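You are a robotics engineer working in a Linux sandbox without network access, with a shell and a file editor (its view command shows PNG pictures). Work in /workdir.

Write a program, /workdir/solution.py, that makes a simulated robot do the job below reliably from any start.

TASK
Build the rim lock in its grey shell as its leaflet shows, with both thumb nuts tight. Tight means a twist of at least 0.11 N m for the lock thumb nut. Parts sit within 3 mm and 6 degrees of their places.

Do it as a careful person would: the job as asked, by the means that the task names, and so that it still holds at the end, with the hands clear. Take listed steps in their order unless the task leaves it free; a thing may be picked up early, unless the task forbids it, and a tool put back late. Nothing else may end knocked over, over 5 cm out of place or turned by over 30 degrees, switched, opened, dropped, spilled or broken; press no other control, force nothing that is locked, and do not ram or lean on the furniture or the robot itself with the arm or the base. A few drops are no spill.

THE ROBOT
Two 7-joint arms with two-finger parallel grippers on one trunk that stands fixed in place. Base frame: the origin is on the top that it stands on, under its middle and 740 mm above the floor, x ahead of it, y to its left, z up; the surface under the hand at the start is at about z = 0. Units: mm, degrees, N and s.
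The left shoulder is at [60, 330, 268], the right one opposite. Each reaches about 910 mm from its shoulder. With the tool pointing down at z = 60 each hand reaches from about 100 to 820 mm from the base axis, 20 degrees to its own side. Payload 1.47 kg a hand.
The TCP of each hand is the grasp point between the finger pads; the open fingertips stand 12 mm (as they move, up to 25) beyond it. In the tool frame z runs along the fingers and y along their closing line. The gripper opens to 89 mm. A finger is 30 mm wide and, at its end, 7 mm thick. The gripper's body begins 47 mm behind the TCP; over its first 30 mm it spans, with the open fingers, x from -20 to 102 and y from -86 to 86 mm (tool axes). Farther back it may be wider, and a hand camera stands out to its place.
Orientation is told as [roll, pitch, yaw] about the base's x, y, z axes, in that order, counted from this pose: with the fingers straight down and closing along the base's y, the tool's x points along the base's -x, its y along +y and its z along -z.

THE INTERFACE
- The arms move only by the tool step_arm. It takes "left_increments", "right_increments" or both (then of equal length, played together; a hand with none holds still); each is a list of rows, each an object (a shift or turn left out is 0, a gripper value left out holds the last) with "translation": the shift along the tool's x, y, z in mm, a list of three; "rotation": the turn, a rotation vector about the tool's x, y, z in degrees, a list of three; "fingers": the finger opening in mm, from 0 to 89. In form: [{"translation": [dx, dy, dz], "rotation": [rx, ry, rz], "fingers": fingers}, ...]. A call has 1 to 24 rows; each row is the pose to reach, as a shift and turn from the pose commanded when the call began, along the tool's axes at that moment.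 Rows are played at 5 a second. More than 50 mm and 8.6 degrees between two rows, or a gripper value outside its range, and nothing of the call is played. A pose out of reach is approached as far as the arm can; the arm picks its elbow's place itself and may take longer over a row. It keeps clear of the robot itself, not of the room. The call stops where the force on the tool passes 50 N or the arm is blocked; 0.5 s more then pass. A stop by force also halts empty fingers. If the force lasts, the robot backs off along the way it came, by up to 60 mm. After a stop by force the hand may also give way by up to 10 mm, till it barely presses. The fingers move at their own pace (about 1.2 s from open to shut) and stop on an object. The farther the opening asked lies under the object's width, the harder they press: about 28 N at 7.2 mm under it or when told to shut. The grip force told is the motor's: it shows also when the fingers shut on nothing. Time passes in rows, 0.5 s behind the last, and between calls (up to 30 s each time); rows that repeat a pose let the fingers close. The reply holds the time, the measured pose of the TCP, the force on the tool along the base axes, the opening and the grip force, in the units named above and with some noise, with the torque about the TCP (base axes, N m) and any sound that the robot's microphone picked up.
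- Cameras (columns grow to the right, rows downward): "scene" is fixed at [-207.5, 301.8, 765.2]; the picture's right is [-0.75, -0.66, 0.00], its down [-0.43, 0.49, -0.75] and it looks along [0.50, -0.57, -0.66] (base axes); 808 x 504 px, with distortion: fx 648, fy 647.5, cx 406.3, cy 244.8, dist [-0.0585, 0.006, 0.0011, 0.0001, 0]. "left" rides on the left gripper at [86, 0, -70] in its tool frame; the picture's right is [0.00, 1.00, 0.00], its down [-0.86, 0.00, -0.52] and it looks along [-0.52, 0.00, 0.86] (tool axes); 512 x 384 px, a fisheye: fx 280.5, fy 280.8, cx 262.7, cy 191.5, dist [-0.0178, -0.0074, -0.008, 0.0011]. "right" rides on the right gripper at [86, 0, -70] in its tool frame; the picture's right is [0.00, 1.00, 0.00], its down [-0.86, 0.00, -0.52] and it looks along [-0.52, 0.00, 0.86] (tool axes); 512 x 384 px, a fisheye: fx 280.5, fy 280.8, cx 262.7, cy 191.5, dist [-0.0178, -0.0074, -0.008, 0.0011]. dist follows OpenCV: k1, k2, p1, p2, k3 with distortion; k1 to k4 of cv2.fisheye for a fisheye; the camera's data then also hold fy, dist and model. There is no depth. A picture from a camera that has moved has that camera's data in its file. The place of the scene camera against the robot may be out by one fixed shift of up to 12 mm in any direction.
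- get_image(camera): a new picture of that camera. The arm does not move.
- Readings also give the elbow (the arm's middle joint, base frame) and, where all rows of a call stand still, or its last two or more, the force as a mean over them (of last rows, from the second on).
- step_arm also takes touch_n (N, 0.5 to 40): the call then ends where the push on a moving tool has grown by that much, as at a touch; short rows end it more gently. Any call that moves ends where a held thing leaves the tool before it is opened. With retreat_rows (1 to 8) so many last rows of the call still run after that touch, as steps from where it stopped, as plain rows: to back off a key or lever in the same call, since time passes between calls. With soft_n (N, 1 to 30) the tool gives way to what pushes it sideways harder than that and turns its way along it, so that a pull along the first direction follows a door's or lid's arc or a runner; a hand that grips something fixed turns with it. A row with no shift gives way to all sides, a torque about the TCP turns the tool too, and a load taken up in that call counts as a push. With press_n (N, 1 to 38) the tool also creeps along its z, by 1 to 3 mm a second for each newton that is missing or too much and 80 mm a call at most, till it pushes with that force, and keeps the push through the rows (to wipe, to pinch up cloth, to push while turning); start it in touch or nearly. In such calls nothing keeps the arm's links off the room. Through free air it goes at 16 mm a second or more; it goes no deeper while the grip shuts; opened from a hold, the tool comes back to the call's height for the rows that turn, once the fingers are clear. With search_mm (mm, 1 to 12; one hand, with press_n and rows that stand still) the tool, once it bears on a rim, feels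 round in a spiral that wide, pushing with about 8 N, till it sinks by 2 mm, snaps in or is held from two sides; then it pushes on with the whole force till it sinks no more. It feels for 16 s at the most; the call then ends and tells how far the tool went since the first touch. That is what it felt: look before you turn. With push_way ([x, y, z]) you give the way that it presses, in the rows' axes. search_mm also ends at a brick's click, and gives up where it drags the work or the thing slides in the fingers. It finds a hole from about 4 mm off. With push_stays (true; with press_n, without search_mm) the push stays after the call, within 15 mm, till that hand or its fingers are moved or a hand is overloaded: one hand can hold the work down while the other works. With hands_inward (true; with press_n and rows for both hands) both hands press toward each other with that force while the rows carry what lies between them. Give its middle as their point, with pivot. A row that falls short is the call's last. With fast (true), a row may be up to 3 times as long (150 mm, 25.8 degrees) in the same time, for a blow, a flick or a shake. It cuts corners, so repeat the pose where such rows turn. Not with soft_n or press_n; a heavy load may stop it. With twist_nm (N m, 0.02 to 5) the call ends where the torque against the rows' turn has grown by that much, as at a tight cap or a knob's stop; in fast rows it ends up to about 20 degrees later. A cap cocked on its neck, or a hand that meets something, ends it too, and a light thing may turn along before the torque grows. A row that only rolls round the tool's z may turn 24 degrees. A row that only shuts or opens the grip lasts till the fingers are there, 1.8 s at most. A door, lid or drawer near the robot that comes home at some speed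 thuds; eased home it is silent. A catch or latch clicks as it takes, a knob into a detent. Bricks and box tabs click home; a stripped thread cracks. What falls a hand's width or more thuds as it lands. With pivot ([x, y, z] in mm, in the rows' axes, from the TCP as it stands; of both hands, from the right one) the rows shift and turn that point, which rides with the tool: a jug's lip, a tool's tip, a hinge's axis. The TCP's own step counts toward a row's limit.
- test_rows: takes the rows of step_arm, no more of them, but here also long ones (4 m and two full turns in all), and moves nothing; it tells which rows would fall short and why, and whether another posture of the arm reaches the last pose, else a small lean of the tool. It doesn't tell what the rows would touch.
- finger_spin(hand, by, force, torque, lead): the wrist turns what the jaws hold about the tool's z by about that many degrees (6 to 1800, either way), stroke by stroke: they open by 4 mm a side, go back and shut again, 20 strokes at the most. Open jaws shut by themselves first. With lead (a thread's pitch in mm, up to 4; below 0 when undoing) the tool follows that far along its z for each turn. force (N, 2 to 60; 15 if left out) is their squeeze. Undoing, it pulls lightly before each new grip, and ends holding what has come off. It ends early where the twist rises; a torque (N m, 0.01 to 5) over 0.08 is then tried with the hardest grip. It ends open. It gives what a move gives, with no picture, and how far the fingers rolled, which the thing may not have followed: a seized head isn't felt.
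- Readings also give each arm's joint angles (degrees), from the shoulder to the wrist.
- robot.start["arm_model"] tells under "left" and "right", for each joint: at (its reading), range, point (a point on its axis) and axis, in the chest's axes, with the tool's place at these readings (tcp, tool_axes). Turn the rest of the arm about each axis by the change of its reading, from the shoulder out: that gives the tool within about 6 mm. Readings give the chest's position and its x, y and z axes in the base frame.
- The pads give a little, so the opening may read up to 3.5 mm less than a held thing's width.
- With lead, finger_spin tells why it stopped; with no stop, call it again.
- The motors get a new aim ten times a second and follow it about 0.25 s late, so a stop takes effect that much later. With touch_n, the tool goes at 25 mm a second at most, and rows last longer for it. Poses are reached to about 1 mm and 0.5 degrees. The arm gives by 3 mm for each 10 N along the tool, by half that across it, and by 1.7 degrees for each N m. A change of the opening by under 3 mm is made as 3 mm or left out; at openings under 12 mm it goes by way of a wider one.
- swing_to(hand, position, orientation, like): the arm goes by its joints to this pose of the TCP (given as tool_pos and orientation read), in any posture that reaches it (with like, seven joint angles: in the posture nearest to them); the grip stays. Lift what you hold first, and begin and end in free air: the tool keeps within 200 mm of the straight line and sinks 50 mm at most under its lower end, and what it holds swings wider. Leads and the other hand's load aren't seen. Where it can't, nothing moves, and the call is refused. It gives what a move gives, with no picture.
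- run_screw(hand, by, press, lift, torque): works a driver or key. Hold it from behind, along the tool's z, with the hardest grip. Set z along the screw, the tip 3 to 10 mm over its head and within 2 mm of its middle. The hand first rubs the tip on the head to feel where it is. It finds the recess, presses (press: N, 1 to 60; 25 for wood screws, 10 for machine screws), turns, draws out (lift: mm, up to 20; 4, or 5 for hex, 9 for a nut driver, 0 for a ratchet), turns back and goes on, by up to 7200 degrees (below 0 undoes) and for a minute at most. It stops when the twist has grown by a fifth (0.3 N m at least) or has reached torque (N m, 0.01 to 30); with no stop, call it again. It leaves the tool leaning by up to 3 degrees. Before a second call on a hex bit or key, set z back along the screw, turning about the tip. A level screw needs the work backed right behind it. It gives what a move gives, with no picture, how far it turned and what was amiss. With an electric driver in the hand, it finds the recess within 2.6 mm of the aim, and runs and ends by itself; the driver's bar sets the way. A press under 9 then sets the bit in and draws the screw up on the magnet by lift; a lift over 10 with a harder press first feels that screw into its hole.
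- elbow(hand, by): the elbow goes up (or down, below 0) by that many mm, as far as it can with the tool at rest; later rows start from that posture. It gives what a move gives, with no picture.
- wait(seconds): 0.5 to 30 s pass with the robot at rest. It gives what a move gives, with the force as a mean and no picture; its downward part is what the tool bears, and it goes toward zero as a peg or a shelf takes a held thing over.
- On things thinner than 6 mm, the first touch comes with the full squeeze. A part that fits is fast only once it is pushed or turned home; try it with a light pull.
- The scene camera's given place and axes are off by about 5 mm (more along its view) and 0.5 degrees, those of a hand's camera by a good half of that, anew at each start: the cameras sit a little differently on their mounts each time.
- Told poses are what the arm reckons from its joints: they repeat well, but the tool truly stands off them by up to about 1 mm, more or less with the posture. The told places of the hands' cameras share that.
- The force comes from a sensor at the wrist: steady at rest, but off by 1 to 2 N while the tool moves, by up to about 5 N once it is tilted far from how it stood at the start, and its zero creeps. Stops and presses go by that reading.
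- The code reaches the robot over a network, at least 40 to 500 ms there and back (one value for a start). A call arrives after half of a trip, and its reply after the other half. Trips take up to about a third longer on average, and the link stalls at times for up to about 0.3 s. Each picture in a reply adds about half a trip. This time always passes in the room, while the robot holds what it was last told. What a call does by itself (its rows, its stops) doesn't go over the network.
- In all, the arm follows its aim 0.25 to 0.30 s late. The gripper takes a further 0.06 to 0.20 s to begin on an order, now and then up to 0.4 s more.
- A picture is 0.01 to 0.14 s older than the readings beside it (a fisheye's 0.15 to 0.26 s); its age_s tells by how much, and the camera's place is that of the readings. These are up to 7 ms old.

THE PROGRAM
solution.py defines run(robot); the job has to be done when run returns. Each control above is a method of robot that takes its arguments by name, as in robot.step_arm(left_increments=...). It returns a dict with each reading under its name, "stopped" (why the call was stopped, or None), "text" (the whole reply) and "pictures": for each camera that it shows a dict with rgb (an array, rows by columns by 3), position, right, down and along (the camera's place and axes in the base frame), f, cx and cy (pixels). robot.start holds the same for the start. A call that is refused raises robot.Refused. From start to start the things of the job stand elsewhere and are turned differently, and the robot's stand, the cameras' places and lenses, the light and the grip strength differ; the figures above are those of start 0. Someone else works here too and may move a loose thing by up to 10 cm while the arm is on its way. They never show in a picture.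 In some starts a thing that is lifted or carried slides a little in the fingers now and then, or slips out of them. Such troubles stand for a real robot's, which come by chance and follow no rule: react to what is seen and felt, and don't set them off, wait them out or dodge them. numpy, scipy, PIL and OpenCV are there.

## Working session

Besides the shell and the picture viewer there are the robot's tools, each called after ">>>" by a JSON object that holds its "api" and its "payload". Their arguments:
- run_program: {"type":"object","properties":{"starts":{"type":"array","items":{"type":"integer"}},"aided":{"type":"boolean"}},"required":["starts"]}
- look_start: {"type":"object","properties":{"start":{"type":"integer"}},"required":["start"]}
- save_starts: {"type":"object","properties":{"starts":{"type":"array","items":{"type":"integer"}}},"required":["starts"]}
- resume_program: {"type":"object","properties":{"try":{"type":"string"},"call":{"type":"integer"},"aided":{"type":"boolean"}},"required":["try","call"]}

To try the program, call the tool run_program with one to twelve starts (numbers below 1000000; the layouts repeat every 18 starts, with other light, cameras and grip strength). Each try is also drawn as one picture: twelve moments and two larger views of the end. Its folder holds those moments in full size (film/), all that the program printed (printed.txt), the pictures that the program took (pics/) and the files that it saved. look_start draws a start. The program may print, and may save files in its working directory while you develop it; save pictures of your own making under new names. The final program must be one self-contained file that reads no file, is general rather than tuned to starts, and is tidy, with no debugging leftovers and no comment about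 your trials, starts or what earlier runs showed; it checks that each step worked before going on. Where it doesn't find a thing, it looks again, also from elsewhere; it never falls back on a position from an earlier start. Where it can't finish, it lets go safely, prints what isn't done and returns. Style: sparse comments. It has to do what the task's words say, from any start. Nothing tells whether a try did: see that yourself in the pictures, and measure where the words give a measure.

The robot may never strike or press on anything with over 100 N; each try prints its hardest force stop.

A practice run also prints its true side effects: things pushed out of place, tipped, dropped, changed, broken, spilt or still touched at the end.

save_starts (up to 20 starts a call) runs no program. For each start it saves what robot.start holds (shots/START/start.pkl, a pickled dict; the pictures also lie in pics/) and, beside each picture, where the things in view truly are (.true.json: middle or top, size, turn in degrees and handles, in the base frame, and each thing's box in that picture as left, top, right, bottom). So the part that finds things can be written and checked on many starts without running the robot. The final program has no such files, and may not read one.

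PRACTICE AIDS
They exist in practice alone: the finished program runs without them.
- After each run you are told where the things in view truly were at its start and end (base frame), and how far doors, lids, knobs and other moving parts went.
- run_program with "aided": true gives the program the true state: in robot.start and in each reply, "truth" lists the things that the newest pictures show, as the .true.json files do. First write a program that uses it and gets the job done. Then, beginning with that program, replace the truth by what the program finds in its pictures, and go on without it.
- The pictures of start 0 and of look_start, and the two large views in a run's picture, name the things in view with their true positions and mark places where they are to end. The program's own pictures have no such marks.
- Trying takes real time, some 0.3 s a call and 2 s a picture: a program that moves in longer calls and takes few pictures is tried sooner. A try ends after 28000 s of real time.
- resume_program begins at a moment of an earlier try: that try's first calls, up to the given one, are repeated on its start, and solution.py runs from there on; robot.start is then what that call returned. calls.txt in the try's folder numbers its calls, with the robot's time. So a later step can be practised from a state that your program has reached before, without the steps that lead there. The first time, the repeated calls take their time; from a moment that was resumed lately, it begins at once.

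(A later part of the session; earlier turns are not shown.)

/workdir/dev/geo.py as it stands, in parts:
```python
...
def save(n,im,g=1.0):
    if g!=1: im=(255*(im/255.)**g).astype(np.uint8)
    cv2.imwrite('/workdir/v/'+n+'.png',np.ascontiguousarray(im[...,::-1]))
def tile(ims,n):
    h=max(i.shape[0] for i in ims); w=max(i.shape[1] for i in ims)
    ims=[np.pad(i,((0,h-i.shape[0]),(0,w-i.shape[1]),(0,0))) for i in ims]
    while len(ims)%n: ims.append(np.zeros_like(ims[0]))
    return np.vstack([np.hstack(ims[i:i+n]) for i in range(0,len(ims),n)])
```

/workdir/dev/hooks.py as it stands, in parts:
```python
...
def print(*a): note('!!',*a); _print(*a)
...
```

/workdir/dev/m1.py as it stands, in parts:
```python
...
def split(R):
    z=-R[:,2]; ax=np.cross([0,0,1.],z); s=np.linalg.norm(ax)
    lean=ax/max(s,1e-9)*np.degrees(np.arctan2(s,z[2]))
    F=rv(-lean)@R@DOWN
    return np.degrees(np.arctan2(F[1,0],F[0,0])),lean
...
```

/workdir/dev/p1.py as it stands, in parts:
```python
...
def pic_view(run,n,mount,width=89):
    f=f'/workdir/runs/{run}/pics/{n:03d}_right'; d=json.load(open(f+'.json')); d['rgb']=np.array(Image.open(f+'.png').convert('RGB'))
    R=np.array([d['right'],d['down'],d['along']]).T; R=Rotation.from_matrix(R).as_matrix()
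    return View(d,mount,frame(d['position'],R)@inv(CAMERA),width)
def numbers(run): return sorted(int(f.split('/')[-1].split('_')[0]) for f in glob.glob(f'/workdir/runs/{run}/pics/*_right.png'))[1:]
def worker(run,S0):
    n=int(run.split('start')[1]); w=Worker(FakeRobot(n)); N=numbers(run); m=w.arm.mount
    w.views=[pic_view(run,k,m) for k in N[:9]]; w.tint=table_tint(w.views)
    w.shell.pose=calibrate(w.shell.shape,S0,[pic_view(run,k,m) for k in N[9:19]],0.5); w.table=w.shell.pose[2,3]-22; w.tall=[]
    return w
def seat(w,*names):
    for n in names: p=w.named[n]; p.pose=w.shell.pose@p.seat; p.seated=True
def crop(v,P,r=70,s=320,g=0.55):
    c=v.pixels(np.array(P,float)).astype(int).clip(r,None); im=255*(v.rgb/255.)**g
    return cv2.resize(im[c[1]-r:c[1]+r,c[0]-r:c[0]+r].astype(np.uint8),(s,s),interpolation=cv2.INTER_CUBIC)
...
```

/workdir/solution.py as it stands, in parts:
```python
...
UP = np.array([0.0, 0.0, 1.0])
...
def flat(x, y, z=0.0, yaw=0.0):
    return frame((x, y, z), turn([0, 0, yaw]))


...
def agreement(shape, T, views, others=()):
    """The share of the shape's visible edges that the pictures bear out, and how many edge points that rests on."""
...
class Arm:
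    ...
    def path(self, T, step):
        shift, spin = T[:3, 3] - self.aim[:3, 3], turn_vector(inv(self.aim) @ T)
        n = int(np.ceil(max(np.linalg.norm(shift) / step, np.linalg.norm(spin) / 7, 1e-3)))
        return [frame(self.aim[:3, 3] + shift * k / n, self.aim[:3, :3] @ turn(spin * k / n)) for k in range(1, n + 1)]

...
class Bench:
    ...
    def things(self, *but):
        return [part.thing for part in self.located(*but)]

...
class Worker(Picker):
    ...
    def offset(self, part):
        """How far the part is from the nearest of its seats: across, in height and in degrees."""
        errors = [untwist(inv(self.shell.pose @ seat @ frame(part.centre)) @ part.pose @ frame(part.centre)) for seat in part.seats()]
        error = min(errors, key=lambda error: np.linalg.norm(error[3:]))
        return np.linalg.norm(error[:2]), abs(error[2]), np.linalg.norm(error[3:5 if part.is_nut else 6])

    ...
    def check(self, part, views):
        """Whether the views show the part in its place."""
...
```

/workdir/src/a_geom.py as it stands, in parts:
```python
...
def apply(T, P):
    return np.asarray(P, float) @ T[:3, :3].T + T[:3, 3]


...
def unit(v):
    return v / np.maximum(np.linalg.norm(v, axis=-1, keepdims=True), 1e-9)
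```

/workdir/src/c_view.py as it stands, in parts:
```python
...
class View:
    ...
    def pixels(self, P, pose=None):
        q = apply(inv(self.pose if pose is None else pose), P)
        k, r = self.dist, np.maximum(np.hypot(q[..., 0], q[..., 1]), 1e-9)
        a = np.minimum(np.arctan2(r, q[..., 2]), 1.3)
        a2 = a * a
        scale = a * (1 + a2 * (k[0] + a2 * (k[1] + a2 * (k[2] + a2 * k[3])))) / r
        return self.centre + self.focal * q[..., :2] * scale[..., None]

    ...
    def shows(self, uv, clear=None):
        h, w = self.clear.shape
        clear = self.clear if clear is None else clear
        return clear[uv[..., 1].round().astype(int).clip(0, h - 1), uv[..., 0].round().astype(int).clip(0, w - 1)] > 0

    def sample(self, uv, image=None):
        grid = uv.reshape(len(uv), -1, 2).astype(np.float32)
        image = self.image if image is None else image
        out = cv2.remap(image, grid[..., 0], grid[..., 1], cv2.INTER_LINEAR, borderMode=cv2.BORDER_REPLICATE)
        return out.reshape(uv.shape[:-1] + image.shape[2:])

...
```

>>> {"api": "run_program", "payload": {"starts": [70,71,72,73,74,75]}}

```text
start 70: the program ran to its end; ended at 2814 s after 1322 calls; force stops 0; side effects: none; picture: runs/035_start70/film.png
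truly, at the start (base frame, mm): dead bolt middle [397.0, -115.0, 9.0], turned 22.0 degrees; brass lock lever middle [324.0, -23.0, 18.0], turned -80.0 degrees; black lock lever middle [256.0, -21.0, 18.0], turned -91.0 degrees; copper lock lever middle [216.0, -25.0, 18.0], turned -89.0 degrees; latch bolt middle [542.0, 29.0, 9.0], turned -19.0 degrees; lock follower middle [205.0, -197.0, 10.0], turned -145.0 degrees; latch spring middle [386.0, -9.0, 5.0], turned -116.0 degrees; lock cover middle [453.0, -545.0, 16.0], turned -10.0 degrees; door knob middle [311.0, -509.0, 38.0], turned 7.0 degrees; lock thumb nut middle [366.0, -393.0, 7.0], turned 100.0 degrees; lock thumb nut middle [164.0, -468.0, 7.0], turned -81.0 degrees; rim lock leaflet middle [608.0, -236.0, 133.0], turned -86.0 degrees
truly, at the end (base frame, mm): dead bolt middle [322.0, -219.0, 31.0], turned -90.0 degrees; brass lock lever middle [321.0, -243.0, 27.0], turned -88.0 degrees; black lock lever middle [322.0, -243.0, 30.0], turned -90.0 degrees; copper lock lever middle [322.0, -242.0, 33.0], turned -89.0 degrees; latch bolt middle [379.0, -223.0, 31.0], turned -90.0 degrees; lock follower middle [361.0, -262.0, 32.0], turned -89.0 degrees; latch spring middle [383.0, -306.0, 27.0], turned -90.0 degrees; lock cover middle [350.0, -250.0, 50.0], turned -90.0 degrees; door knob middle [355.0, -262.0, 64.0], turned -179.0 degrees; lock thumb nut middle [353.0, -210.0, 52.0], turned 119.0 degrees; lock thumb nut middle [322.0, -308.0, 52.0], turned -31.0 degrees; rim lock leaflet middle [608.0, -236.0, 133.0], turned -86.0 degrees; black dimmer knob middle [225.0, 390.0, 17.0], turned -90.0 degrees
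the fingers met something above the dead bolt; trying again
the dead bolt has slipped out; trying again
the dead bolt has slipped out; trying again
the dead bolt has slipped out; trying again
the dead bolt has slipped out; trying again
the latch bolt has slipped out; trying again
the follower has slipped out; trying again
The lock is built and both thumb nuts are tight.

start 71: the program ran to its end; ended at 1390 s after 788 calls; force stops 0; side effects: none; picture: runs/035_start71/film.png
truly, at the start (base frame, mm): dead bolt middle [82.0, -164.0, 9.0], turned 111.0 degrees; brass lock lever middle [333.0, -40.0, 18.0], turned -89.0 degrees; black lock lever middle [279.0, -33.0, 18.0], turned -97.0 degrees; copper lock lever middle [232.0, -39.0, 18.0], turned -88.0 degrees; latch bolt middle [431.0, -79.0, 9.0], turned 90.0 degrees; lock follower middle [436.0, 112.0, 10.0], turned -131.0 degrees; latch spring middle [204.0, -253.0, 5.0], turned -63.0 degrees; lock cover middle [395.0, -563.0, 15.0], turned -161.0 degrees; door knob middle [190.0, -143.0, 38.0], turned -24.0 degrees; lock thumb nut middle [164.0, -350.0, 7.0], turned -89.0 degrees; lock thumb nut middle [466.0, -399.0, 7.0], turned 87.0 degrees; rim lock leaflet middle [612.0, -255.0, 133.0], turned -89.0 degrees
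truly, at the end (base frame, mm): dead bolt middle [322.0, -219.0, 31.0], turned -90.0 degrees; brass lock lever middle [321.0, -243.0, 27.0], turned -88.0 degrees; black lock lever middle [322.0, -243.0, 30.0], turned -90.0 degrees; copper lock lever middle [321.0, -243.0, 33.0], turned -89.0 degrees; latch bolt middle [379.0, -224.0, 31.0], turned -90.0 degrees; lock follower middle [361.0, -262.0, 32.0], turned -90.0 degrees; latch spring middle [383.0, -306.0, 27.0], turned 90.0 degrees; lock cover middle [349.0, -250.0, 50.0], turned -90.0 degrees; door knob middle [354.0, -262.0, 64.0], turned -89.0 degrees; lock thumb nut middle [353.0, -210.0, 52.0], turned -76.0 degrees; lock thumb nut middle [322.0, -308.0, 52.0], turned 130.0 degrees; rim lock leaflet middle [612.0, -255.0, 133.0], turned -89.0 degrees; black dimmer knob middle [225.0, 390.0, 17.0], turned -90.0 degrees
no clear way; trying again
the latch bolt is no longer where it was; trying again
The lock is built and both thumb nuts are tight.

start 72: the program ran to its end; ended at 1302 s after 720 calls; force stops 0; side effects: none; picture: runs/035_start72/film.png
truly, at the start (base frame, mm): dead bolt middle [433.0, -25.0, 9.0], turned 108.0 degrees; brass lock lever middle [311.0, -31.0, 18.0], turned -94.0 degrees; black lock lever middle [267.0, -28.0, 18.0], turned -93.0 degrees; copper lock lever middle [215.0, -30.0, 18.0], turned -90.0 degrees; latch bolt middle [383.0, 102.0, 9.0], turned -177.0 degrees; lock follower middle [146.0, -34.0, 10.0], turned 1.0 degrees; latch spring middle [240.0, -199.0, 5.0], turned -176.0 degrees; lock cover middle [264.0, -562.0, 15.0], turned 2.0 degrees; door knob middle [178.0, -286.0, 38.0], turned -8.0 degrees; lock thumb nut middle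 [235.0, -358.0, 7.0], turned -152.0 degrees; lock thumb nut middle [242.0, -303.0, 7.0], turned -34.0 degrees; rim lock leaflet middle [616.0, -192.0, 133.0], turned -90.0 degrees
truly, at the end (base frame, mm): dead bolt middle [322.0, -220.0, 31.0], turned -90.0 degrees; brass lock lever middle [322.0, -243.0, 27.0], turned -89.0 degrees; black lock lever middle [322.0, -243.0, 30.0], turned -90.0 degrees; copper lock lever middle [322.0, -243.0, 33.0], turned -89.0 degrees; latch bolt middle [379.0, -223.0, 31.0], turned -90.0 degrees; lock follower middle [360.0, -262.0, 32.0], turned -91.0 degrees; latch spring middle [384.0, -306.0, 27.0], turned -90.0 degrees; lock cover middle [350.0, -250.0, 50.0], turned -90.0 degrees; door knob middle [354.0, -262.0, 64.0], turned 0.0 degrees; lock thumb nut middle [353.0, -210.0, 52.0], turned -153.0 degrees; lock thumb nut middle [322.0, -308.0, 52.0], turned -65.0 degrees; rim lock leaflet middle [616.0, -192.0, 133.0], turned -90.0 degrees; black dimmer knob middle [225.0, 390.0, 17.0], turned -90.0 degrees
The lock is built and both thumb nuts are tight.

start 73: the program ran to its end; ended at 1890 s after 950 calls; force stops 0; side effects: none; picture: runs/035_start73/film.png
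truly, at the start (base frame, mm): dead bolt middle [376.0, 106.0, 9.0], turned 60.0 degrees; brass lock lever middle [325.0, -30.0, 18.0], turned -90.0 degrees; black lock lever middle [269.0, -21.0, 18.0], turned -92.0 degrees; copper lock lever middle [214.0, -24.0, 18.0], turned -81.0 degrees; latch bolt middle [417.0, -108.0, 9.0], turned -167.0 degrees; lock follower middle [149.0, -65.0, 10.0], turned 146.0 degrees; latch spring middle [216.0, -216.0, 5.0], turned -97.0 degrees; lock cover middle [377.0, -500.0, 20.0], turned -79.0 degrees; door knob middle [197.0, -139.0, 38.0], turned -85.0 degrees; lock thumb nut middle [119.0, -217.0, 7.0], turned -146.0 degrees; lock thumb nut middle [458.0, -293.0, 7.0], turned -113.0 degrees; rim lock leaflet middle [609.0, -335.0, 133.0], turned -86.0 degrees
truly, at the end (base frame, mm): dead bolt middle [322.0, -220.0, 31.0], turned -90.0 degrees; brass lock lever middle [321.0, -243.0, 27.0], turned -88.0 degrees; black lock lever middle [322.0, -243.0, 30.0], turned -90.0 degrees; copper lock lever middle [322.0, -243.0, 33.0], turned -89.0 degrees; latch bolt middle [379.0, -223.0, 31.0], turned -90.0 degrees; lock follower middle [361.0, -263.0, 32.0], turned -90.0 degrees; latch spring middle [383.0, -306.0, 27.0], turned 90.0 degrees; lock cover middle [350.0, -250.0, 50.0], turned -90.0 degrees; door knob middle [354.0, -263.0, 64.0], turned -91.0 degrees; lock thumb nut middle [353.0, -210.0, 52.0], turned -52.0 degrees; lock thumb nut middle [322.0, -308.0, 52.0], turned -64.0 degrees; rim lock leaflet middle [609.0, -335.0, 133.0], turned -86.0 degrees; black dimmer knob middle [225.0, 390.0, 17.0], turned -90.0 degrees
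the latch bolt has slipped out; trying again
the first thumb nut has slipped out; trying again
the first thumb nut has slipped out; trying again
the first thumb nut has slipped out; trying again
the second thumb nut is not between the fingers; trying again
The lock is built and both thumb nuts are tight.

start 74: the program ran to its end; ended at 1423 s after 770 calls; force stops 0; side effects: none; picture: runs/035_start74/film.png
truly, at the start (base frame, mm): dead bolt middle [463.0, -216.0, 9.0], turned 107.0 degrees; brass lock lever middle [322.0, -33.0, 18.0], turned -88.0 degrees; black lock lever middle [266.0, -28.0, 18.0], turned -90.0 degrees; copper lock lever middle [215.0, -30.0, 18.0], turned -90.0 degrees; latch bolt middle [211.0, 122.0, 9.0], turned 147.0 degrees; lock follower middle [252.0, -354.0, 10.0], turned -141.0 degrees; latch spring middle [218.0, -297.0, 5.0], turned 170.0 degrees; lock cover middle [247.0, -556.0, 16.0], turned -5.0 degrees; door knob middle [460.0, -396.0, 38.0], turned 126.0 degrees; lock thumb nut middle [397.0, -615.0, 7.0], turned -155.0 degrees; lock thumb nut middle [138.0, -232.0, 7.0], turned 47.0 degrees; rim lock leaflet middle [626.0, -241.0, 133.0], turned -90.0 degrees
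truly, at the end (base frame, mm): dead bolt middle [322.0, -220.0, 31.0], turned -90.0 degrees; brass lock lever middle [321.0, -242.0, 27.0], turned -88.0 degrees; black lock lever middle [322.0, -243.0, 30.0], turned -90.0 degrees; copper lock lever middle [322.0, -243.0, 33.0], turned -90.0 degrees; latch bolt middle [379.0, -224.0, 31.0], turned -90.0 degrees; lock follower middle [361.0, -262.0, 32.0], turned -89.0 degrees; latch spring middle [383.0, -305.0, 27.0], turned -91.0 degrees; lock cover middle [351.0, -250.0, 50.0], turned -90.0 degrees; door knob middle [354.0, -262.0, 64.0], turned -178.0 degrees; lock thumb nut middle [322.0, -308.0, 52.0], turned -120.0 degrees; lock thumb nut middle [353.0, -210.0, 52.0], turned 31.0 degrees; rim lock leaflet middle [626.0, -241.0, 133.0], turned -90.0 degrees; black dimmer knob middle [225.0, 390.0, 17.0], turned -90.0 degrees
The lock is built and both thumb nuts are tight.

start 75: the program ran to its end; ended at 1445 s after 753 calls; force stops 0; side effects: none; picture: runs/035_start75/film.png
truly, at the start (base frame, mm): dead bolt middle [264.0, 81.0, 9.0], turned -143.0 degrees; brass lock lever middle [316.0, -29.0, 18.0], turned -98.0 degrees; black lock lever middle [260.0, -35.0, 18.0], turned -83.0 degrees; copper lock lever middle [215.0, -30.0, 18.0], turned -90.0 degrees; latch bolt middle [123.0, -188.0, 9.0], turned -1.0 degrees; lock follower middle [466.0, -162.0, 10.0], turned 49.0 degrees; latch spring middle [189.0, -586.0, 5.0], turned 72.0 degrees; lock cover middle [382.0, -521.0, 19.0], turned -29.0 degrees; door knob middle [460.0, -385.0, 38.0], turned -147.0 degrees; lock thumb nut middle [227.0, -344.0, 7.0], turned 120.0 degrees; lock thumb nut middle [225.0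, -258.0, 7.0], turned 22.0 degrees; rim lock leaflet middle [619.0, -250.0, 133.0], turned -90.0 degrees
truly, at the end (base frame, mm): dead bolt middle [322.0, -219.0, 31.0], turned -90.0 degrees; brass lock lever middle [321.0, -243.0, 27.0], turned -88.0 degrees; black lock lever middle [322.0, -243.0, 30.0], turned -91.0 degrees; copper lock lever middle [322.0, -243.0, 33.0], turned -89.0 degrees; latch bolt middle [379.0, -223.0, 31.0], turned -90.0 degrees; lock follower middle [360.0, -262.0, 32.0], turned -91.0 degrees; latch spring middle [382.0, -306.0, 27.0], turned -90.0 degrees; lock cover middle [350.0, -250.0, 50.0], turned -90.0 degrees; door knob middle [354.0, -262.0, 64.0], turned -91.0 degrees; lock thumb nut middle [322.0, -308.0, 52.0], turned 96.0 degrees; lock thumb nut middle [353.0, -210.0, 52.0], turned -16.0 degrees; rim lock leaflet middle [619.0, -250.0, 133.0], turned -90.0 degrees; black dimmer knob middle [225.0, 390.0, 17.0], turned -90.0 degrees
The lock is built and both thumb nuts are tight.
```

```bash
cd /workdir; cp -r src bak/src_1825; cp solution.py bak/solution_1825.py
```

```text
(no output)
```

>>> {"api": "run_program", "payload": {"starts": [76,77,78,79,80,81]}}

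```text
start 76: the program ran to its end; ended at 1463 s after 705 calls; force stops 0; side effects: none; picture: runs/036_start76/film.png
truly, at the start (base frame, mm): dead bolt middle [381.0, 56.0, 9.0], turned -177.0 degrees; brass lock lever middle [315.0, -27.0, 18.0], turned -93.0 degrees; black lock lever middle [265.0, -32.0, 18.0], turned -84.0 degrees; copper lock lever middle [216.0, -27.0, 18.0], turned -83.0 degrees; latch bolt middle [425.0, -47.0, 9.0], turned 58.0 degrees; lock follower middle [439.0, -398.0, 10.0], turned 119.0 degrees; latch spring middle [298.0, -414.0, 5.0], turned 165.0 degrees; lock cover middle [389.0, -539.0, 17.0], turned 12.0 degrees; door knob middle [163.0, -206.0, 38.0], turned -74.0 degrees; lock thumb nut middle [244.0, -162.0, 7.0], turned -25.0 degrees; lock thumb nut middle [211.0, -288.0, 7.0], turned 52.0 degrees; rim lock leaflet middle [613.0, -294.0, 133.0], turned -90.0 degrees; brass cover plate middle [390.0, 315.0, 20.0], turned -90.0 degrees
truly, at the end (base frame, mm): dead bolt middle [322.0, -219.0, 31.0], turned -90.0 degrees; brass lock lever middle [322.0, -243.0, 27.0], turned -88.0 degrees; black lock lever middle [322.0, -243.0, 30.0], turned -90.0 degrees; copper lock lever middle [322.0, -242.0, 33.0], turned -89.0 degrees; latch bolt middle [379.0, -224.0, 31.0], turned -90.0 degrees; lock follower middle [361.0, -262.0, 32.0], turned -90.0 degrees; latch spring middle [383.0, -306.0, 27.0], turned -90.0 degrees; lock cover middle [350.0, -251.0, 50.0], turned -90.0 degrees; door knob middle [354.0, -262.0, 64.0], turned -90.0 degrees; lock thumb nut middle [353.0, -210.0, 52.0], turned -31.0 degrees; lock thumb nut middle [322.0, -308.0, 52.0], turned 34.0 degrees; rim lock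 leaflet middle [613.0, -294.0, 133.0], turned -90.0 degrees; black dimmer knob middle [225.0, 390.0, 17.0], turned -90.0 degrees
the follower is no longer where it was; trying again
The lock is built and both thumb nuts are tight.

start 77: the program ran to its end; ended at 1285 s after 703 calls; force stops 0; side effects: none; picture: runs/036_start77/film.png
truly, at the start (base frame, mm): dead bolt middle [371.0, 168.0, 9.0], turned 15.0 degrees; brass lock lever middle [120.0, 31.0, 18.0], turned 2.0 degrees; black lock lever middle [132.0, -37.0, 18.0], turned 10.0 degrees; copper lock lever middle [130.0, -85.0, 18.0], turned 0.0 degrees; latch bolt middle [66.0, 132.0, 9.0], turned -30.0 degrees; lock follower middle [187.0, 165.0, 10.0], turned 61.0 degrees; latch spring middle [577.0, -140.0, 5.0], turned -166.0 degrees; lock cover middle [670.0, 76.0, 15.0], turned 56.0 degrees; door knob middle [355.0, -182.0, 38.0], turned 29.0 degrees; lock thumb nut middle [509.0, 42.0, 7.0], turned -141.0 degrees; lock thumb nut middle [459.0, -65.0, 7.0], turned 122.0 degrees; rim lock leaflet middle [363.0, 320.0, 133.0], turned 2.0 degrees
truly, at the end (base frame, mm): dead bolt middle [320.0, 22.0, 31.0], turned 0.0 degrees; brass lock lever middle [343.0, 21.0, 27.0], turned 2.0 degrees; black lock lever middle [343.0, 22.0, 30.0], turned 0.0 degrees; copper lock lever middle [343.0, 22.0, 33.0], turned 1.0 degrees; latch bolt middle [324.0, 79.0, 31.0], turned 0.0 degrees; lock follower middle [362.0, 60.0, 32.0], turned 2.0 degrees; latch spring middle [406.0, 83.0, 27.0], turned 178.0 degrees; lock cover middle [350.0, 51.0, 50.0], turned 0.0 degrees; door knob middle [362.0, 54.0, 64.0], turned 3.0 degrees; lock thumb nut middle [310.0, 53.0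, 52.0], turned -137.0 degrees; lock thumb nut middle [408.0, 22.0, 52.0], turned 138.0 degrees; rim lock leaflet middle [363.0, 320.0, 133.0], turned 2.0 degrees
The lock is built and both thumb nuts are tight.

start 78: the program ran to its end; ended at 1393 s after 755 calls; force stops 0; side effects: none; picture: runs/036_start78/film.png
truly, at the start (base frame, mm): dead bolt middle [82.0, -156.0, 9.0], turned 68.0 degrees; brass lock lever middle [327.0, -130.0, 18.0], turned -83.0 degrees; black lock lever middle [273.0, -127.0, 18.0], turned -93.0 degrees; copper lock lever middle [215.0, -130.0, 18.0], turned -90.0 degrees; latch bolt middle [388.0, -12.0, 9.0], turned 176.0 degrees; lock follower middle [211.0, -205.0, 10.0], turned -109.0 degrees; latch spring middle [452.0, -322.0, 5.0], turned 83.0 degrees; lock cover middle [359.0, -634.0, 18.0], turned 38.0 degrees; door knob middle [231.0, -351.0, 38.0], turned 84.0 degrees; lock thumb nut middle [224.0, -408.0, 7.0], turned -86.0 degrees; lock thumb nut middle [241.0, -460.0, 7.0], turned -9.0 degrees; rim lock leaflet middle [602.0, -324.0, 133.0], turned -85.0 degrees; brass cover plate middle [390.0, 215.0, 20.0], turned -90.0 degrees; yellow dimmer knob middle [225.0, 186.0, 17.0], turned -90.0 degrees
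truly, at the end (base frame, mm): dead bolt middle [322.0, -320.0, 31.0], turned -91.0 degrees; brass lock lever middle [322.0, -343.0, 27.0], turned -90.0 degrees; black lock lever middle [323.0, -343.0, 30.0], turned -91.0 degrees; copper lock lever middle [322.0, -343.0, 33.0], turned -89.0 degrees; latch bolt middle [379.0, -323.0, 31.0], turned -90.0 degrees; lock follower middle [361.0, -362.0, 32.0], turned -89.0 degrees; latch spring middle [383.0, -406.0, 27.0], turned -90.0 degrees; lock cover middle [351.0, -351.0, 50.0], turned -90.0 degrees; door knob middle [354.0, -363.0, 64.0], turned 0.0 degrees; lock thumb nut middle [322.0, -408.0, 52.0], turned -66.0 degrees; lock thumb nut middle [353.0, -310.0, 52.0], turned 17.0 degrees; rim lock leaflet middle [602.0, -324.0, 133.0], turned -85.0 degrees
the dead bolt is no longer where it was; trying again
The lock is built and both thumb nuts are tight.

start 79: the program ran to its end; ended at 1348 s after 762 calls; force stops 0; side effects: none; picture: runs/036_start79/film.png
truly, at the start (base frame, mm): dead bolt middle [340.0, -95.0, 9.0], turned 116.0 degrees; brass lock lever middle [272.0, -128.0, 18.0], turned -83.0 degrees; black lock lever middle [225.0, -128.0, 18.0], turned -92.0 degrees; copper lock lever middle [177.0, -128.0, 18.0], turned -84.0 degrees; latch bolt middle [413.0, -243.0, 9.0], turned 102.0 degrees; lock follower middle [145.0, -413.0, 10.0], turned 16.0 degrees; lock cover middle [369.0, -673.0, 15.0], turned -76.0 degrees; door knob middle [397.0, -448.0, 38.0], turned 153.0 degrees; lock thumb nut middle [192.0, -239.0, 7.0], turned -70.0 degrees; lock thumb nut middle [436.0, -374.0, 7.0], turned 14.0 degrees; rim lock leaflet middle [565.0, -342.0, 133.0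], turned -89.0 degrees; brass cover plate middle [340.0, 215.0, 20.0], turned -90.0 degrees
truly, at the end (base frame, mm): dead bolt middle [272.0, -320.0, 31.0], turned -90.0 degrees; brass lock lever middle [271.0, -343.0, 27.0], turned -88.0 degrees; black lock lever middle [272.0, -343.0, 30.0], turned -89.0 degrees; copper lock lever middle [271.0, -343.0, 33.0], turned -89.0 degrees; latch bolt middle [329.0, -323.0, 31.0], turned -90.0 degrees; lock follower middle [311.0, -362.0, 32.0], turned -91.0 degrees; lock cover middle [301.0, -350.0, 50.0], turned -90.0 degrees; door knob middle [304.0, -361.0, 64.0], turned 88.0 degrees; lock thumb nut middle [303.0, -310.0, 52.0], turned -115.0 degrees; lock thumb nut middle [272.0, -408.0, 52.0], turned 47.0 degrees; rim lock leaflet middle [565.0, -342.0, 133.0], turned -89.0 degrees
The lock is built and both thumb nuts are tight.

start 80: the program ran to its end; ended at 1999 s after 1143 calls; force stops 0; side effects: none; picture: runs/036_start80/film.png
truly, at the start (base frame, mm): dead bolt middle [268.0, 77.0, 9.0], turned 158.0 degrees; brass lock lever middle [318.0, -29.0, 18.0], turned -85.0 degrees; black lock lever middle [272.0, -37.0, 18.0], turned -88.0 degrees; copper lock lever middle [222.0, -37.0, 18.0], turned -75.0 degrees; latch bolt middle [509.0, 117.0, 9.0], turned 5.0 degrees; lock follower middle [105.0, -408.0, 10.0], turned -179.0 degrees; latch spring middle [137.0, -244.0, 5.0], turned -171.0 degrees; lock cover middle [429.0, -540.0, 16.0], turned -3.0 degrees; door knob middle [250.0, -383.0, 38.0], turned 104.0 degrees; lock thumb nut middle [467.0, -185.0, 7.0], turned 57.0 degrees; lock thumb nut middle [317.0, -437.0, 7.0], turned 84.0 degrees; rim lock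 leaflet middle [610.0, -232.0, 133.0], turned -85.0 degrees
truly, at the end (base frame, mm): dead bolt middle [322.0, -219.0, 31.0], turned -90.0 degrees; brass lock lever middle [321.0, -243.0, 27.0], turned -88.0 degrees; black lock lever middle [322.0, -242.0, 30.0], turned -90.0 degrees; copper lock lever middle [321.0, -243.0, 33.0], turned -89.0 degrees; latch bolt middle [379.0, -223.0, 31.0], turned -90.0 degrees; lock follower middle [361.0, -262.0, 32.0], turned -90.0 degrees; latch spring middle [384.0, -306.0, 27.0], turned -91.0 degrees; lock cover middle [351.0, -250.0, 50.0], turned -90.0 degrees; door knob middle [355.0, -261.0, 64.0], turned -180.0 degrees; lock thumb nut middle [322.0, -308.0, 52.0], turned -18.0 degrees; lock thumb nut middle [353.0, -210.0, 52.0], turned 136.0 degrees; rim lock leaflet middle [610.0, -232.0, 133.0], turned -85.0 degrees; black dimmer knob middle [225.0, 390.0, 17.0], turned -90.0 degrees
the follower has slipped out; trying again
the follower has slipped out; trying again
the fingers met something above the follower; trying again
The lock is built and both thumb nuts are tight.

start 81: the program ran to its end; ended at 1367 s after 768 calls; force stops 0; side effects: none; picture: runs/036_start81/film.png
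truly, at the start (base frame, mm): dead bolt middle [428.0, -48.0, 9.0], turned 29.0 degrees; brass lock lever middle [318.0, -222.0, 18.0], turned -79.0 degrees; black lock lever middle [259.0, -222.0, 18.0], turned -84.0 degrees; copper lock lever middle [211.0, -239.0, 18.0], turned -85.0 degrees; latch bolt middle [236.0, -108.0, 9.0], turned 76.0 degrees; lock follower middle [175.0, -475.0, 10.0], turned -33.0 degrees; latch spring middle [138.0, -545.0, 5.0], turned -167.0 degrees; lock cover middle [400.0, -675.0, 20.0], turned -90.0 degrees; door knob middle [56.0, -602.0, 38.0], turned -135.0 degrees; lock thumb nut middle [481.0, -725.0, 7.0], turned -95.0 degrees; lock thumb nut middle [216.0, -530.0, 7.0], turned -76.0 degrees; brass cover plate middle [390.0, 115.0, 20.0], turned -90.0 degrees; yellow dimmer knob middle [225.0, 86.0, 17.0], turned -90.0 degrees; blue dimmer knob middle [225.0, 138.0, 17.0], turned -90.0 degrees; black dimmer knob middle [225.0, 190.0, 17.0], turned -90.0 degrees; rim lock leaflet middle [596.0, -356.0, 133.0], turned -92.0 degrees
truly, at the end (base frame, mm): dead bolt middle [322.0, -419.0, 31.0], turned -90.0 degrees; brass lock lever middle [322.0, -443.0, 27.0], turned -90.0 degrees; black lock lever middle [322.0, -443.0, 30.0], turned -90.0 degrees; copper lock lever middle [322.0, -444.0, 33.0], turned -89.0 degrees; latch bolt middle [379.0, -424.0, 31.0], turned -90.0 degrees; lock follower middle [360.0, -462.0, 32.0], turned -90.0 degrees; lock cover middle [349.0, -451.0, 50.0], turned -90.0 degrees; door knob middle [354.0, -462.0, 64.0], turned -91.0 degrees; lock thumb nut middle [322.0, -508.0, 52.0], turned -102.0 degrees; lock thumb nut middle [353.0, -410.0, 52.0], turned -44.0 degrees; rim lock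 leaflet middle [596.0, -356.0, 133.0], turned -92.0 degrees
the copper lever has slipped out; trying again
The lock is built and both thumb nuts are tight.
```

```bash
cd /workdir; cat > /tmp/t.py <<'EOF'
import sys; sys.path.insert(0,'/workdir/dev')
from p1 import *
IM=[]
for run,S in (('036_start79',flat(300,-350,22,-90)),('036_start81',flat(350,-450,22,-90))):
    w=worker(run,S); seat(w,*[p.name for p in w.parts[:7]]); N=numbers(run); sp=w.named['latch spring']; fo=w.named['follower']
    best=[]
    for k in N[len(N)//2:]:
        v=pic_view(run,k,w.arm.mount)
        if abs(v.hand[2,3]-152)<12 and np.linalg.norm(v.hand[:2,3]-S[:2,3])<40:
            a=agreement(fo.shape,fo.pose,[v],w.things(fo))[0]
            if a>0.5: best.append((k,v))
    vs=[v for _,v in best[-4:]]; ok=w.check(sp,vs); print(run,[k for k,_ in best[-4:]],ok,np.round(w.offset(sp),1))
    IM+=[crop(v,S[:3,3]+UP*5,125,380,0.7) for v in vs[:3]]
save('a',tile(IM,3))
EOF
python3 /tmp/t.py
```

```text
  check latch spring (0.28 0.28 0.68) 1.68 (0.73 277) 
036_start79 [546, 549, 552, 555] True [0.3 0.3 0.7]
  check latch spring (0.31 0.58 0.62) 1.67 (0.72 276) 
036_start81 [604, 607, 610, 614] True [0.3 0.6 0.6]
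```

View /workdir/v/a.png

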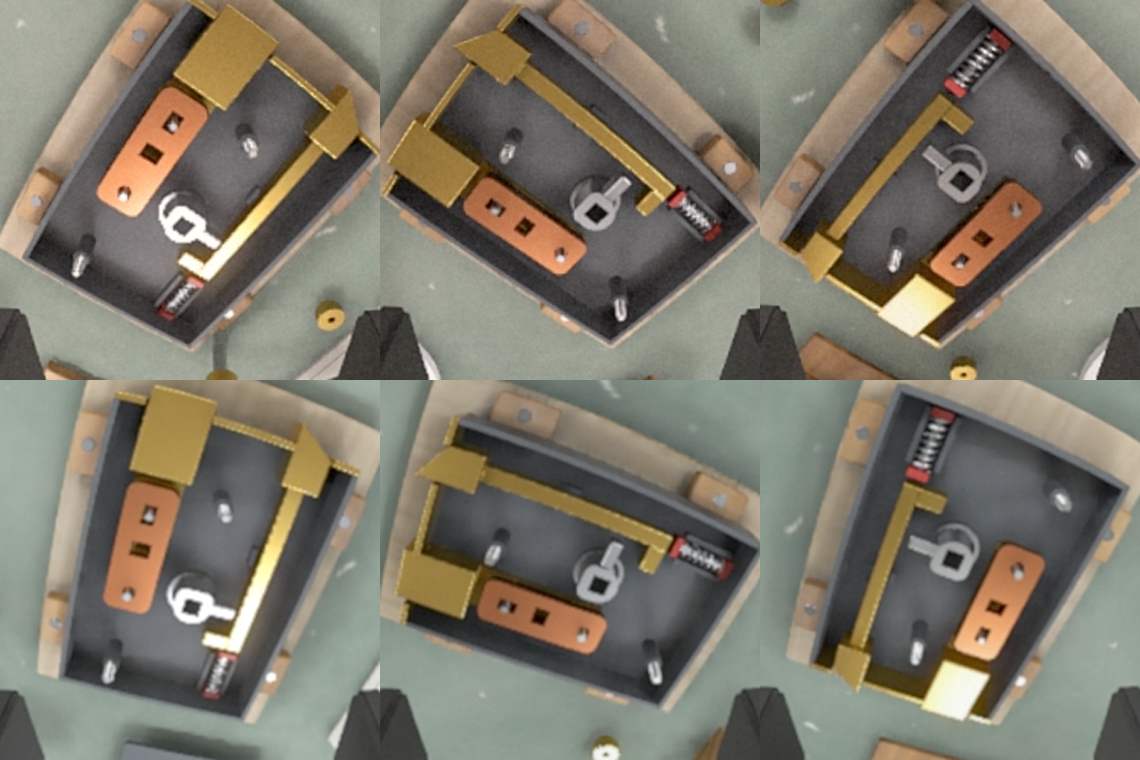

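>>> {"api": "run_program", "payload": {"starts": [82,83,84,85,86,87]}}

```text
start 82: the program ran to its end; ended at 2148 s after 1100 calls; force stops 0; side effects: none; picture: runs/037_start82/film.png
truly, at the start (base frame, mm): dead bolt middle [195.0, -155.0, 9.0], turned 15.0 degrees; brass lock lever middle [323.0, -25.0, 18.0], turned -87.0 degrees; black lock lever middle [260.0, -23.0, 18.0], turned -93.0 degrees; copper lock lever middle [215.0, -30.0, 18.0], turned -90.0 degrees; latch bolt middle [489.0, 67.0, 9.0], turned 164.0 degrees; lock follower middle [234.0, -277.0, 10.0], turned 144.0 degrees; latch spring middle [352.0, -395.0, 5.0], turned 111.0 degrees; lock cover middle [404.0, -499.0, 20.0], turned -175.0 degrees; door knob middle [219.0, -337.0, 38.0], turned 177.0 degrees; lock thumb nut middle [159.0, -390.0, 7.0], turned -61.0 degrees; lock thumb nut middle [114.0, -233.0, 7.0], turned -39.0 degrees
truly, at the end (base frame, mm): dead bolt middle [322.0, -219.0, 31.0], turned -90.0 degrees; brass lock lever middle [322.0, -242.0, 27.0], turned -89.0 degrees; black lock lever middle [322.0, -242.0, 30.0], turned -90.0 degrees; copper lock lever middle [322.0, -242.0, 33.0], turned -90.0 degrees; latch bolt middle [379.0, -224.0, 31.0], turned -90.0 degrees; lock follower middle [361.0, -262.0, 32.0], turned -89.0 degrees; latch spring middle [383.0, -306.0, 27.0], turned -90.0 degrees; lock cover middle [350.0, -249.0, 50.0], turned -90.0 degrees; door knob middle [354.0, -262.0, 64.0], turned 180.0 degrees; lock thumb nut middle [322.0, -308.0, 52.0], turned -32.0 degrees; lock thumb nut middle [353.0, -210.0, 52.0], turned -4.0 degrees; rim lock leaflet middle [619.0, -252.0, 133.0], turned -91.0 degrees; black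 dimmer knob middle [225.0, 390.0, 17.0], turned -90.0 degrees
the brass lever has slipped out; trying again
the latch bolt does not go in; trying again
the latch bolt has slipped out; trying again
the first thumb nut has slipped out; trying again
The lock is built and both thumb nuts are tight.

start 83: the program ran to its end; ended at 1638 s after 816 calls; force stops 0; side effects: none; picture: runs/037_start83/film.png
truly, at the start (base frame, mm): dead bolt middle [189.0, -214.0, 9.0], turned 156.0 degrees; brass lock lever middle [328.0, -24.0, 18.0], turned -91.0 degrees; black lock lever middle [261.0, -30.0, 18.0], turned -94.0 degrees; copper lock lever middle [215.0, -30.0, 18.0], turned -90.0 degrees; latch bolt middle [342.0, 101.0, 9.0], turned 135.0 degrees; lock follower middle [144.0, -424.0, 10.0], turned 87.0 degrees; latch spring middle [142.0, -102.0, 5.0], turned 19.0 degrees; lock cover middle [389.0, -416.0, 17.0], turned 1.0 degrees; door knob middle [359.0, -584.0, 38.0], turned 120.0 degrees; lock thumb nut middle [175.0, -323.0, 7.0], turned -51.0 degrees; lock thumb nut middle [308.0, -517.0, 7.0], turned 122.0 degrees; rim lock leaflet middle [604.0, -202.0, 133.0], turned -85.0 degrees
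truly, at the end (base frame, mm): dead bolt middle [322.0, -219.0, 31.0], turned -90.0 degrees; brass lock lever middle [321.0, -243.0, 27.0], turned -89.0 degrees; black lock lever middle [322.0, -243.0, 30.0], turned -90.0 degrees; copper lock lever middle [322.0, -243.0, 33.0], turned -89.0 degrees; latch bolt middle [379.0, -223.0, 31.0], turned -90.0 degrees; lock follower middle [360.0, -262.0, 32.0], turned -89.0 degrees; latch spring middle [383.0, -306.0, 27.0], turned 90.0 degrees; lock cover middle [349.0, -250.0, 50.0], turned -90.0 degrees; door knob middle [353.0, -262.0, 64.0], turned -179.0 degrees; lock thumb nut middle [322.0, -308.0, 52.0], turned -64.0 degrees; lock thumb nut middle [353.0, -210.0, 52.0], turned 166.0 degrees; rim lock leaflet middle [604.0, -202.0, 133.0], turned -85.0 degrees; black dimmer knob middle [225.0, 390.0, 17.0], turned -90.0 degrees
the dead bolt has slipped out; trying again
The lock is built and both thumb nuts are tight.

start 84: the program ran to its end; ended at 1599 s after 886 calls; force stops 0; side effects: none; picture: runs/037_start84/film.png
truly, at the start (base frame, mm): dead bolt middle [267.0, 97.0, 9.0], turned -151.0 degrees; brass lock lever middle [325.0, -30.0, 18.0], turned -90.0 degrees; black lock lever middle [271.0, -23.0, 18.0], turned -84.0 degrees; copper lock lever middle [215.0, -30.0, 18.0], turned -90.0 degrees; latch bolt middle [394.0, -23.0, 9.0], turned 75.0 degrees; lock follower middle [150.0, -94.0, 10.0], turned -138.0 degrees; lock cover middle [394.0, -571.0, 16.0], turned 128.0 degrees; door knob middle [187.0, -641.0, 38.0], turned -62.0 degrees; lock thumb nut middle [122.0, -233.0, 7.0], turned 97.0 degrees; lock thumb nut middle [199.0, -282.0, 7.0], turned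 -25.0 degrees; rim lock leaflet middle [619.0, -250.0, 133.0], turned -90.0 degrees
truly, at the end (base frame, mm): dead bolt middle [322.0, -219.0, 31.0], turned -90.0 degrees; brass lock lever middle [322.0, -243.0, 27.0], turned -90.0 degrees; black lock lever middle [322.0, -243.0, 30.0], turned -90.0 degrees; copper lock lever middle [322.0, -243.0, 33.0], turned -89.0 degrees; latch bolt middle [379.0, -223.0, 31.0], turned -90.0 degrees; lock follower middle [361.0, -262.0, 32.0], turned -87.0 degrees; lock cover middle [350.0, -250.0, 50.0], turned -89.0 degrees; door knob middle [354.0, -263.0, 64.0], turned 3.0 degrees; lock thumb nut middle [353.0, -210.0, 52.0], turned 49.0 degrees; lock thumb nut middle [322.0, -308.0, 52.0], turned -81.0 degrees; rim lock leaflet middle [619.0, -250.0, 133.0], turned -90.0 degrees; black dimmer knob middle [225.0, 390.0, 17.0], turned -90.0 degrees
The lock is built and both thumb nuts are tight.

start 85: the program ran to its end; ended at 1464 s after 726 calls; force stops 0; side effects: none; picture: runs/037_start85/film.png
truly, at the start (base frame, mm): dead bolt middle [497.0, 11.0, 9.0], turned 6.0 degrees; brass lock lever middle [322.0, -134.0, 18.0], turned -83.0 degrees; black lock lever middle [261.0, -133.0, 18.0], turned -95.0 degrees; copper lock lever middle [208.0, -132.0, 18.0], turned -88.0 degrees; latch bolt middle [443.0, -142.0, 9.0], turned -136.0 degrees; lock follower middle [227.0, -342.0, 10.0], turned 103.0 degrees; latch spring middle [306.0, -543.0, 5.0], turned 40.0 degrees; lock cover middle [415.0, -671.0, 8.0], turned 3.0 degrees; door knob middle [191.0, -241.0, 38.0], turned 132.0 degrees; lock thumb nut middle [112.0, -446.0, 7.0], turned 149.0 degrees; lock thumb nut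 middle [477.0, -517.0, 7.0], turned -63.0 degrees; brass cover plate middle [390.0, 215.0, 20.0], turned -90.0 degrees; rim lock leaflet middle [614.0, -339.0, 133.0], turned -90.0 degrees; yellow dimmer knob middle [225.0, 186.0, 17.0], turned -90.0 degrees; blue dimmer knob middle [225.0, 238.0, 17.0], turned -90.0 degrees
truly, at the end (base frame, mm): dead bolt middle [322.0, -319.0, 31.0], turned -90.0 degrees; brass lock lever middle [322.0, -343.0, 27.0], turned -90.0 degrees; black lock lever middle [322.0, -343.0, 30.0], turned -89.0 degrees; copper lock lever middle [322.0, -342.0, 33.0], turned -89.0 degrees; latch bolt middle [379.0, -323.0, 31.0], turned -89.0 degrees; lock follower middle [360.0, -362.0, 32.0], turned -90.0 degrees; latch spring middle [383.0, -406.0, 27.0], turned -90.0 degrees; lock cover middle [350.0, -350.0, 50.0], turned -90.0 degrees; door knob middle [354.0, -362.0, 64.0], turned 90.0 degrees; lock thumb nut middle [322.0, -408.0, 52.0], turned 151.0 degrees; lock thumb nut middle [353.0, -310.0, 52.0], turned -31.0 degrees; rim lock leaflet middle [614.0, -339.0, 133.0], turned -90.0 degrees
the latch bolt is no longer where it was; trying again
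The lock is built and both thumb nuts are tight.

start 86: the program ran to its end; ended at 1633 s after 788 calls; force stops 0; side effects: none; picture: runs/037_start86/film.png
truly, at the start (base frame, mm): dead bolt middle [392.0, -113.0, 9.0], turned -76.0 degrees; brass lock lever middle [334.0, -120.0, 18.0], turned -90.0 degrees; black lock lever middle [278.0, -135.0, 18.0], turned -97.0 degrees; copper lock lever middle [223.0, -129.0, 18.0], turned -75.0 degrees; latch bolt middle [639.0, -129.0, 9.0], turned 75.0 degrees; lock follower middle [463.0, -175.0, 10.0], turned -142.0 degrees; latch spring middle [231.0, -321.0, 5.0], turned 89.0 degrees; lock cover middle [128.0, -548.0, 8.0], turned -85.0 degrees; door knob middle [189.0, -411.0, 38.0], turned -44.0 degrees; lock thumb nut middle [321.0, -486.0, 7.0], turned 4.0 degrees; lock thumb nut middle [217.0, -313.0, 9.0], turned 70.0 degrees; brass cover plate middle [390.0, 215.0, 20.0], turned -90.0 degrees; yellow dimmer knob middle [225.0, 186.0, 17.0], turned -90.0 degrees; blue dimmer knob middle [225.0, 238.0, 17.0], turned -90.0 degrees
truly, at the end (base frame, mm): dead bolt middle [322.0, -320.0, 31.0], turned -90.0 degrees; brass lock lever middle [321.0, -343.0, 27.0], turned -87.0 degrees; black lock lever middle [322.0, -343.0, 30.0], turned -90.0 degrees; copper lock lever middle [321.0, -343.0, 33.0], turned -89.0 degrees; latch bolt middle [379.0, -324.0, 31.0], turned -90.0 degrees; lock follower middle [360.0, -362.0, 32.0], turned -89.0 degrees; latch spring middle [382.0, -406.0, 27.0], turned 90.0 degrees; lock cover middle [350.0, -350.0, 50.0], turned -90.0 degrees; door knob middle [353.0, -363.0, 64.0], turned -89.0 degrees; lock thumb nut middle [353.0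, -310.0, 52.0], turned 57.0 degrees; lock thumb nut middle [322.0, -408.0, 52.0], turned 41.0 degrees; rim lock leaflet middle [576.0, -431.0, 133.0], turned -92.0 degrees
no clear way; trying again
The lock is built and both thumb nuts are tight.

start 87: the program ran to its end; ended at 1293 s after 716 calls; force stops 0; side effects: none; picture: runs/037_start87/film.png
truly, at the start (base frame, mm): dead bolt middle [451.0, -81.0, 9.0], turned 38.0 degrees; brass lock lever middle [322.0, -128.0, 18.0], turned -90.0 degrees; black lock lever middle [269.0, -127.0, 18.0], turned -84.0 degrees; copper lock lever middle [212.0, -138.0, 18.0], turned -85.0 degrees; latch bolt middle [422.0, -204.0, 9.0], turned -171.0 degrees; lock follower middle [472.0, -399.0, 10.0], turned -22.0 degrees; latch spring middle [98.0, -152.0, 5.0], turned -44.0 degrees; lock cover middle [425.0, -535.0, 20.0], turned -70.0 degrees; door knob middle [154.0, -486.0, 38.0], turned 80.0 degrees; lock thumb nut middle [243.0, -478.0, 7.0], turned -157.0 degrees; lock thumb nut middle [232.0, -342.0, 7.0], turned 122.0 degrees; brass cover plate middle [390.0, 215.0, 20.0], turned -90.0 degrees; rim lock leaflet middle [619.0, -350.0, 133.0], turned -90.0 degrees; yellow dimmer knob middle [225.0, 186.0, 17.0], turned -90.0 degrees
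truly, at the end (base frame, mm): dead bolt middle [322.0, -319.0, 31.0], turned -90.0 degrees; brass lock lever middle [321.0, -343.0, 27.0], turned -88.0 degrees; black lock lever middle [322.0, -343.0, 30.0], turned -90.0 degrees; copper lock lever middle [322.0, -343.0, 33.0], turned -89.0 degrees; latch bolt middle [379.0, -323.0, 31.0], turned -89.0 degrees; lock follower middle [360.0, -363.0, 32.0], turned -91.0 degrees; lock cover middle [349.0, -351.0, 50.0], turned -90.0 degrees; door knob middle [354.0, -363.0, 64.0], turned 85.0 degrees; lock thumb nut middle [322.0, -408.0, 52.0], turned -103.0 degrees; lock thumb nut middle [353.0, -310.0, 52.0], turned 103.0 degrees; rim lock leaflet middle [619.0, -350.0, 133.0], turned -90.0 degrees
The lock is built and both thumb nuts are tight.
```

```bash
cd /workdir; sed -n '/^def leaflet_shape/,/^def dead_bolt/p' src/d_parts.py
```

```text
def leaflet_shape():
    """The sheet leans back on its stand; the frame lies in the middle of its lower edge."""
    shape = Shape(PAPER, 8).patch(rect(-231, 231, -20, 60), 0, BARE).patch(rect(-213, 213, -2, 188), 1, None)
    shape.patch(rect(-211, 211, 0, 60), 2, PAPER)
    for a, b in itertools.pairwise([(-211, 0, 0), (211, 0, 0), (211, 148, 268), (-211, 148, 268), (-211, 0, 0)]):
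        shape.line(a, b)
    return shape


def leaflet_skin():
    face = [(x, 0.55 * z - 2, z) for x in np.linspace(-213, 213, 43) for z in np.linspace(0, 272, 32)]
    ends = [(x, y, z) for x in (-213, 213) for z in np.linspace(0, 272, 28) for y in np.arange(0.55 * z, 195, 10)]
    return np.array(face + ends + [(x, 195, z) for x in np.linspace(-213, 213, 29) for z in np.linspace(0, 272, 19)])


def dead_bolt_shape():
```

```bash
cd /workdir; cat > /tmp/t.py <<'EOF'
import sys; sys.path.insert(0,'/workdir/dev')
from p1 import *
LF={70:(608,-236,-86),71:(612,-255,-89),72:(616,-192,-90),73:(609,-335,-86),74:(626,-241,-90),75:(619,-250,-90),76:(613,-294,-90),77:(363,320,2),78:(602,-324,-85),79:(565,-342,-89),80:(610,-232,-85),81:(596,-356,-92),82:(619,-252,-91),83:(604,-202,-85),84:(619,-250,-90),85:(614,-339,-90),86:(576,-431,-92),87:(619,-350,-90)}
IM=[]
for n,(x,y,a) in LF.items():
    run=glob.glob(f'/workdir/runs/03[567]_start{n}')[0].split('/')[-1]; T=flat(x,y,0,a)@flat(0,-85)
    u,s=np.meshgrid(np.linspace(-211,211,420),np.linspace(1,0.0,270)); P=apply(T,np.dstack([u,148*s,268*s]))
    tot=np.zeros((270,420,3)); best=None
    for k in numbers(run)[:40]:
        v=pic_view(run,k,np.zeros(6)); uv=v.pixels(P); seen=v.shows(uv); nrm=T[:3,:3]@unit(np.array([0,-268,148.]))
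        ray=v.eye-P[135,210]; sc=seen.mean()**3*(unit(ray)@nrm)/np.linalg.norm(ray)
        if best is None or sc>best[0]: best=(sc,v.sample(uv,v.rgb.astype(np.float32)))
    IM.append(best[1].astype(np.uint8))
save('a',tile(IM[:9],3)); save('b',tile(IM[9:],3))
EOF
python3 /tmp/t.py; ls v/a.png v/b.png
```

```text
v/a.png
v/b.png
```

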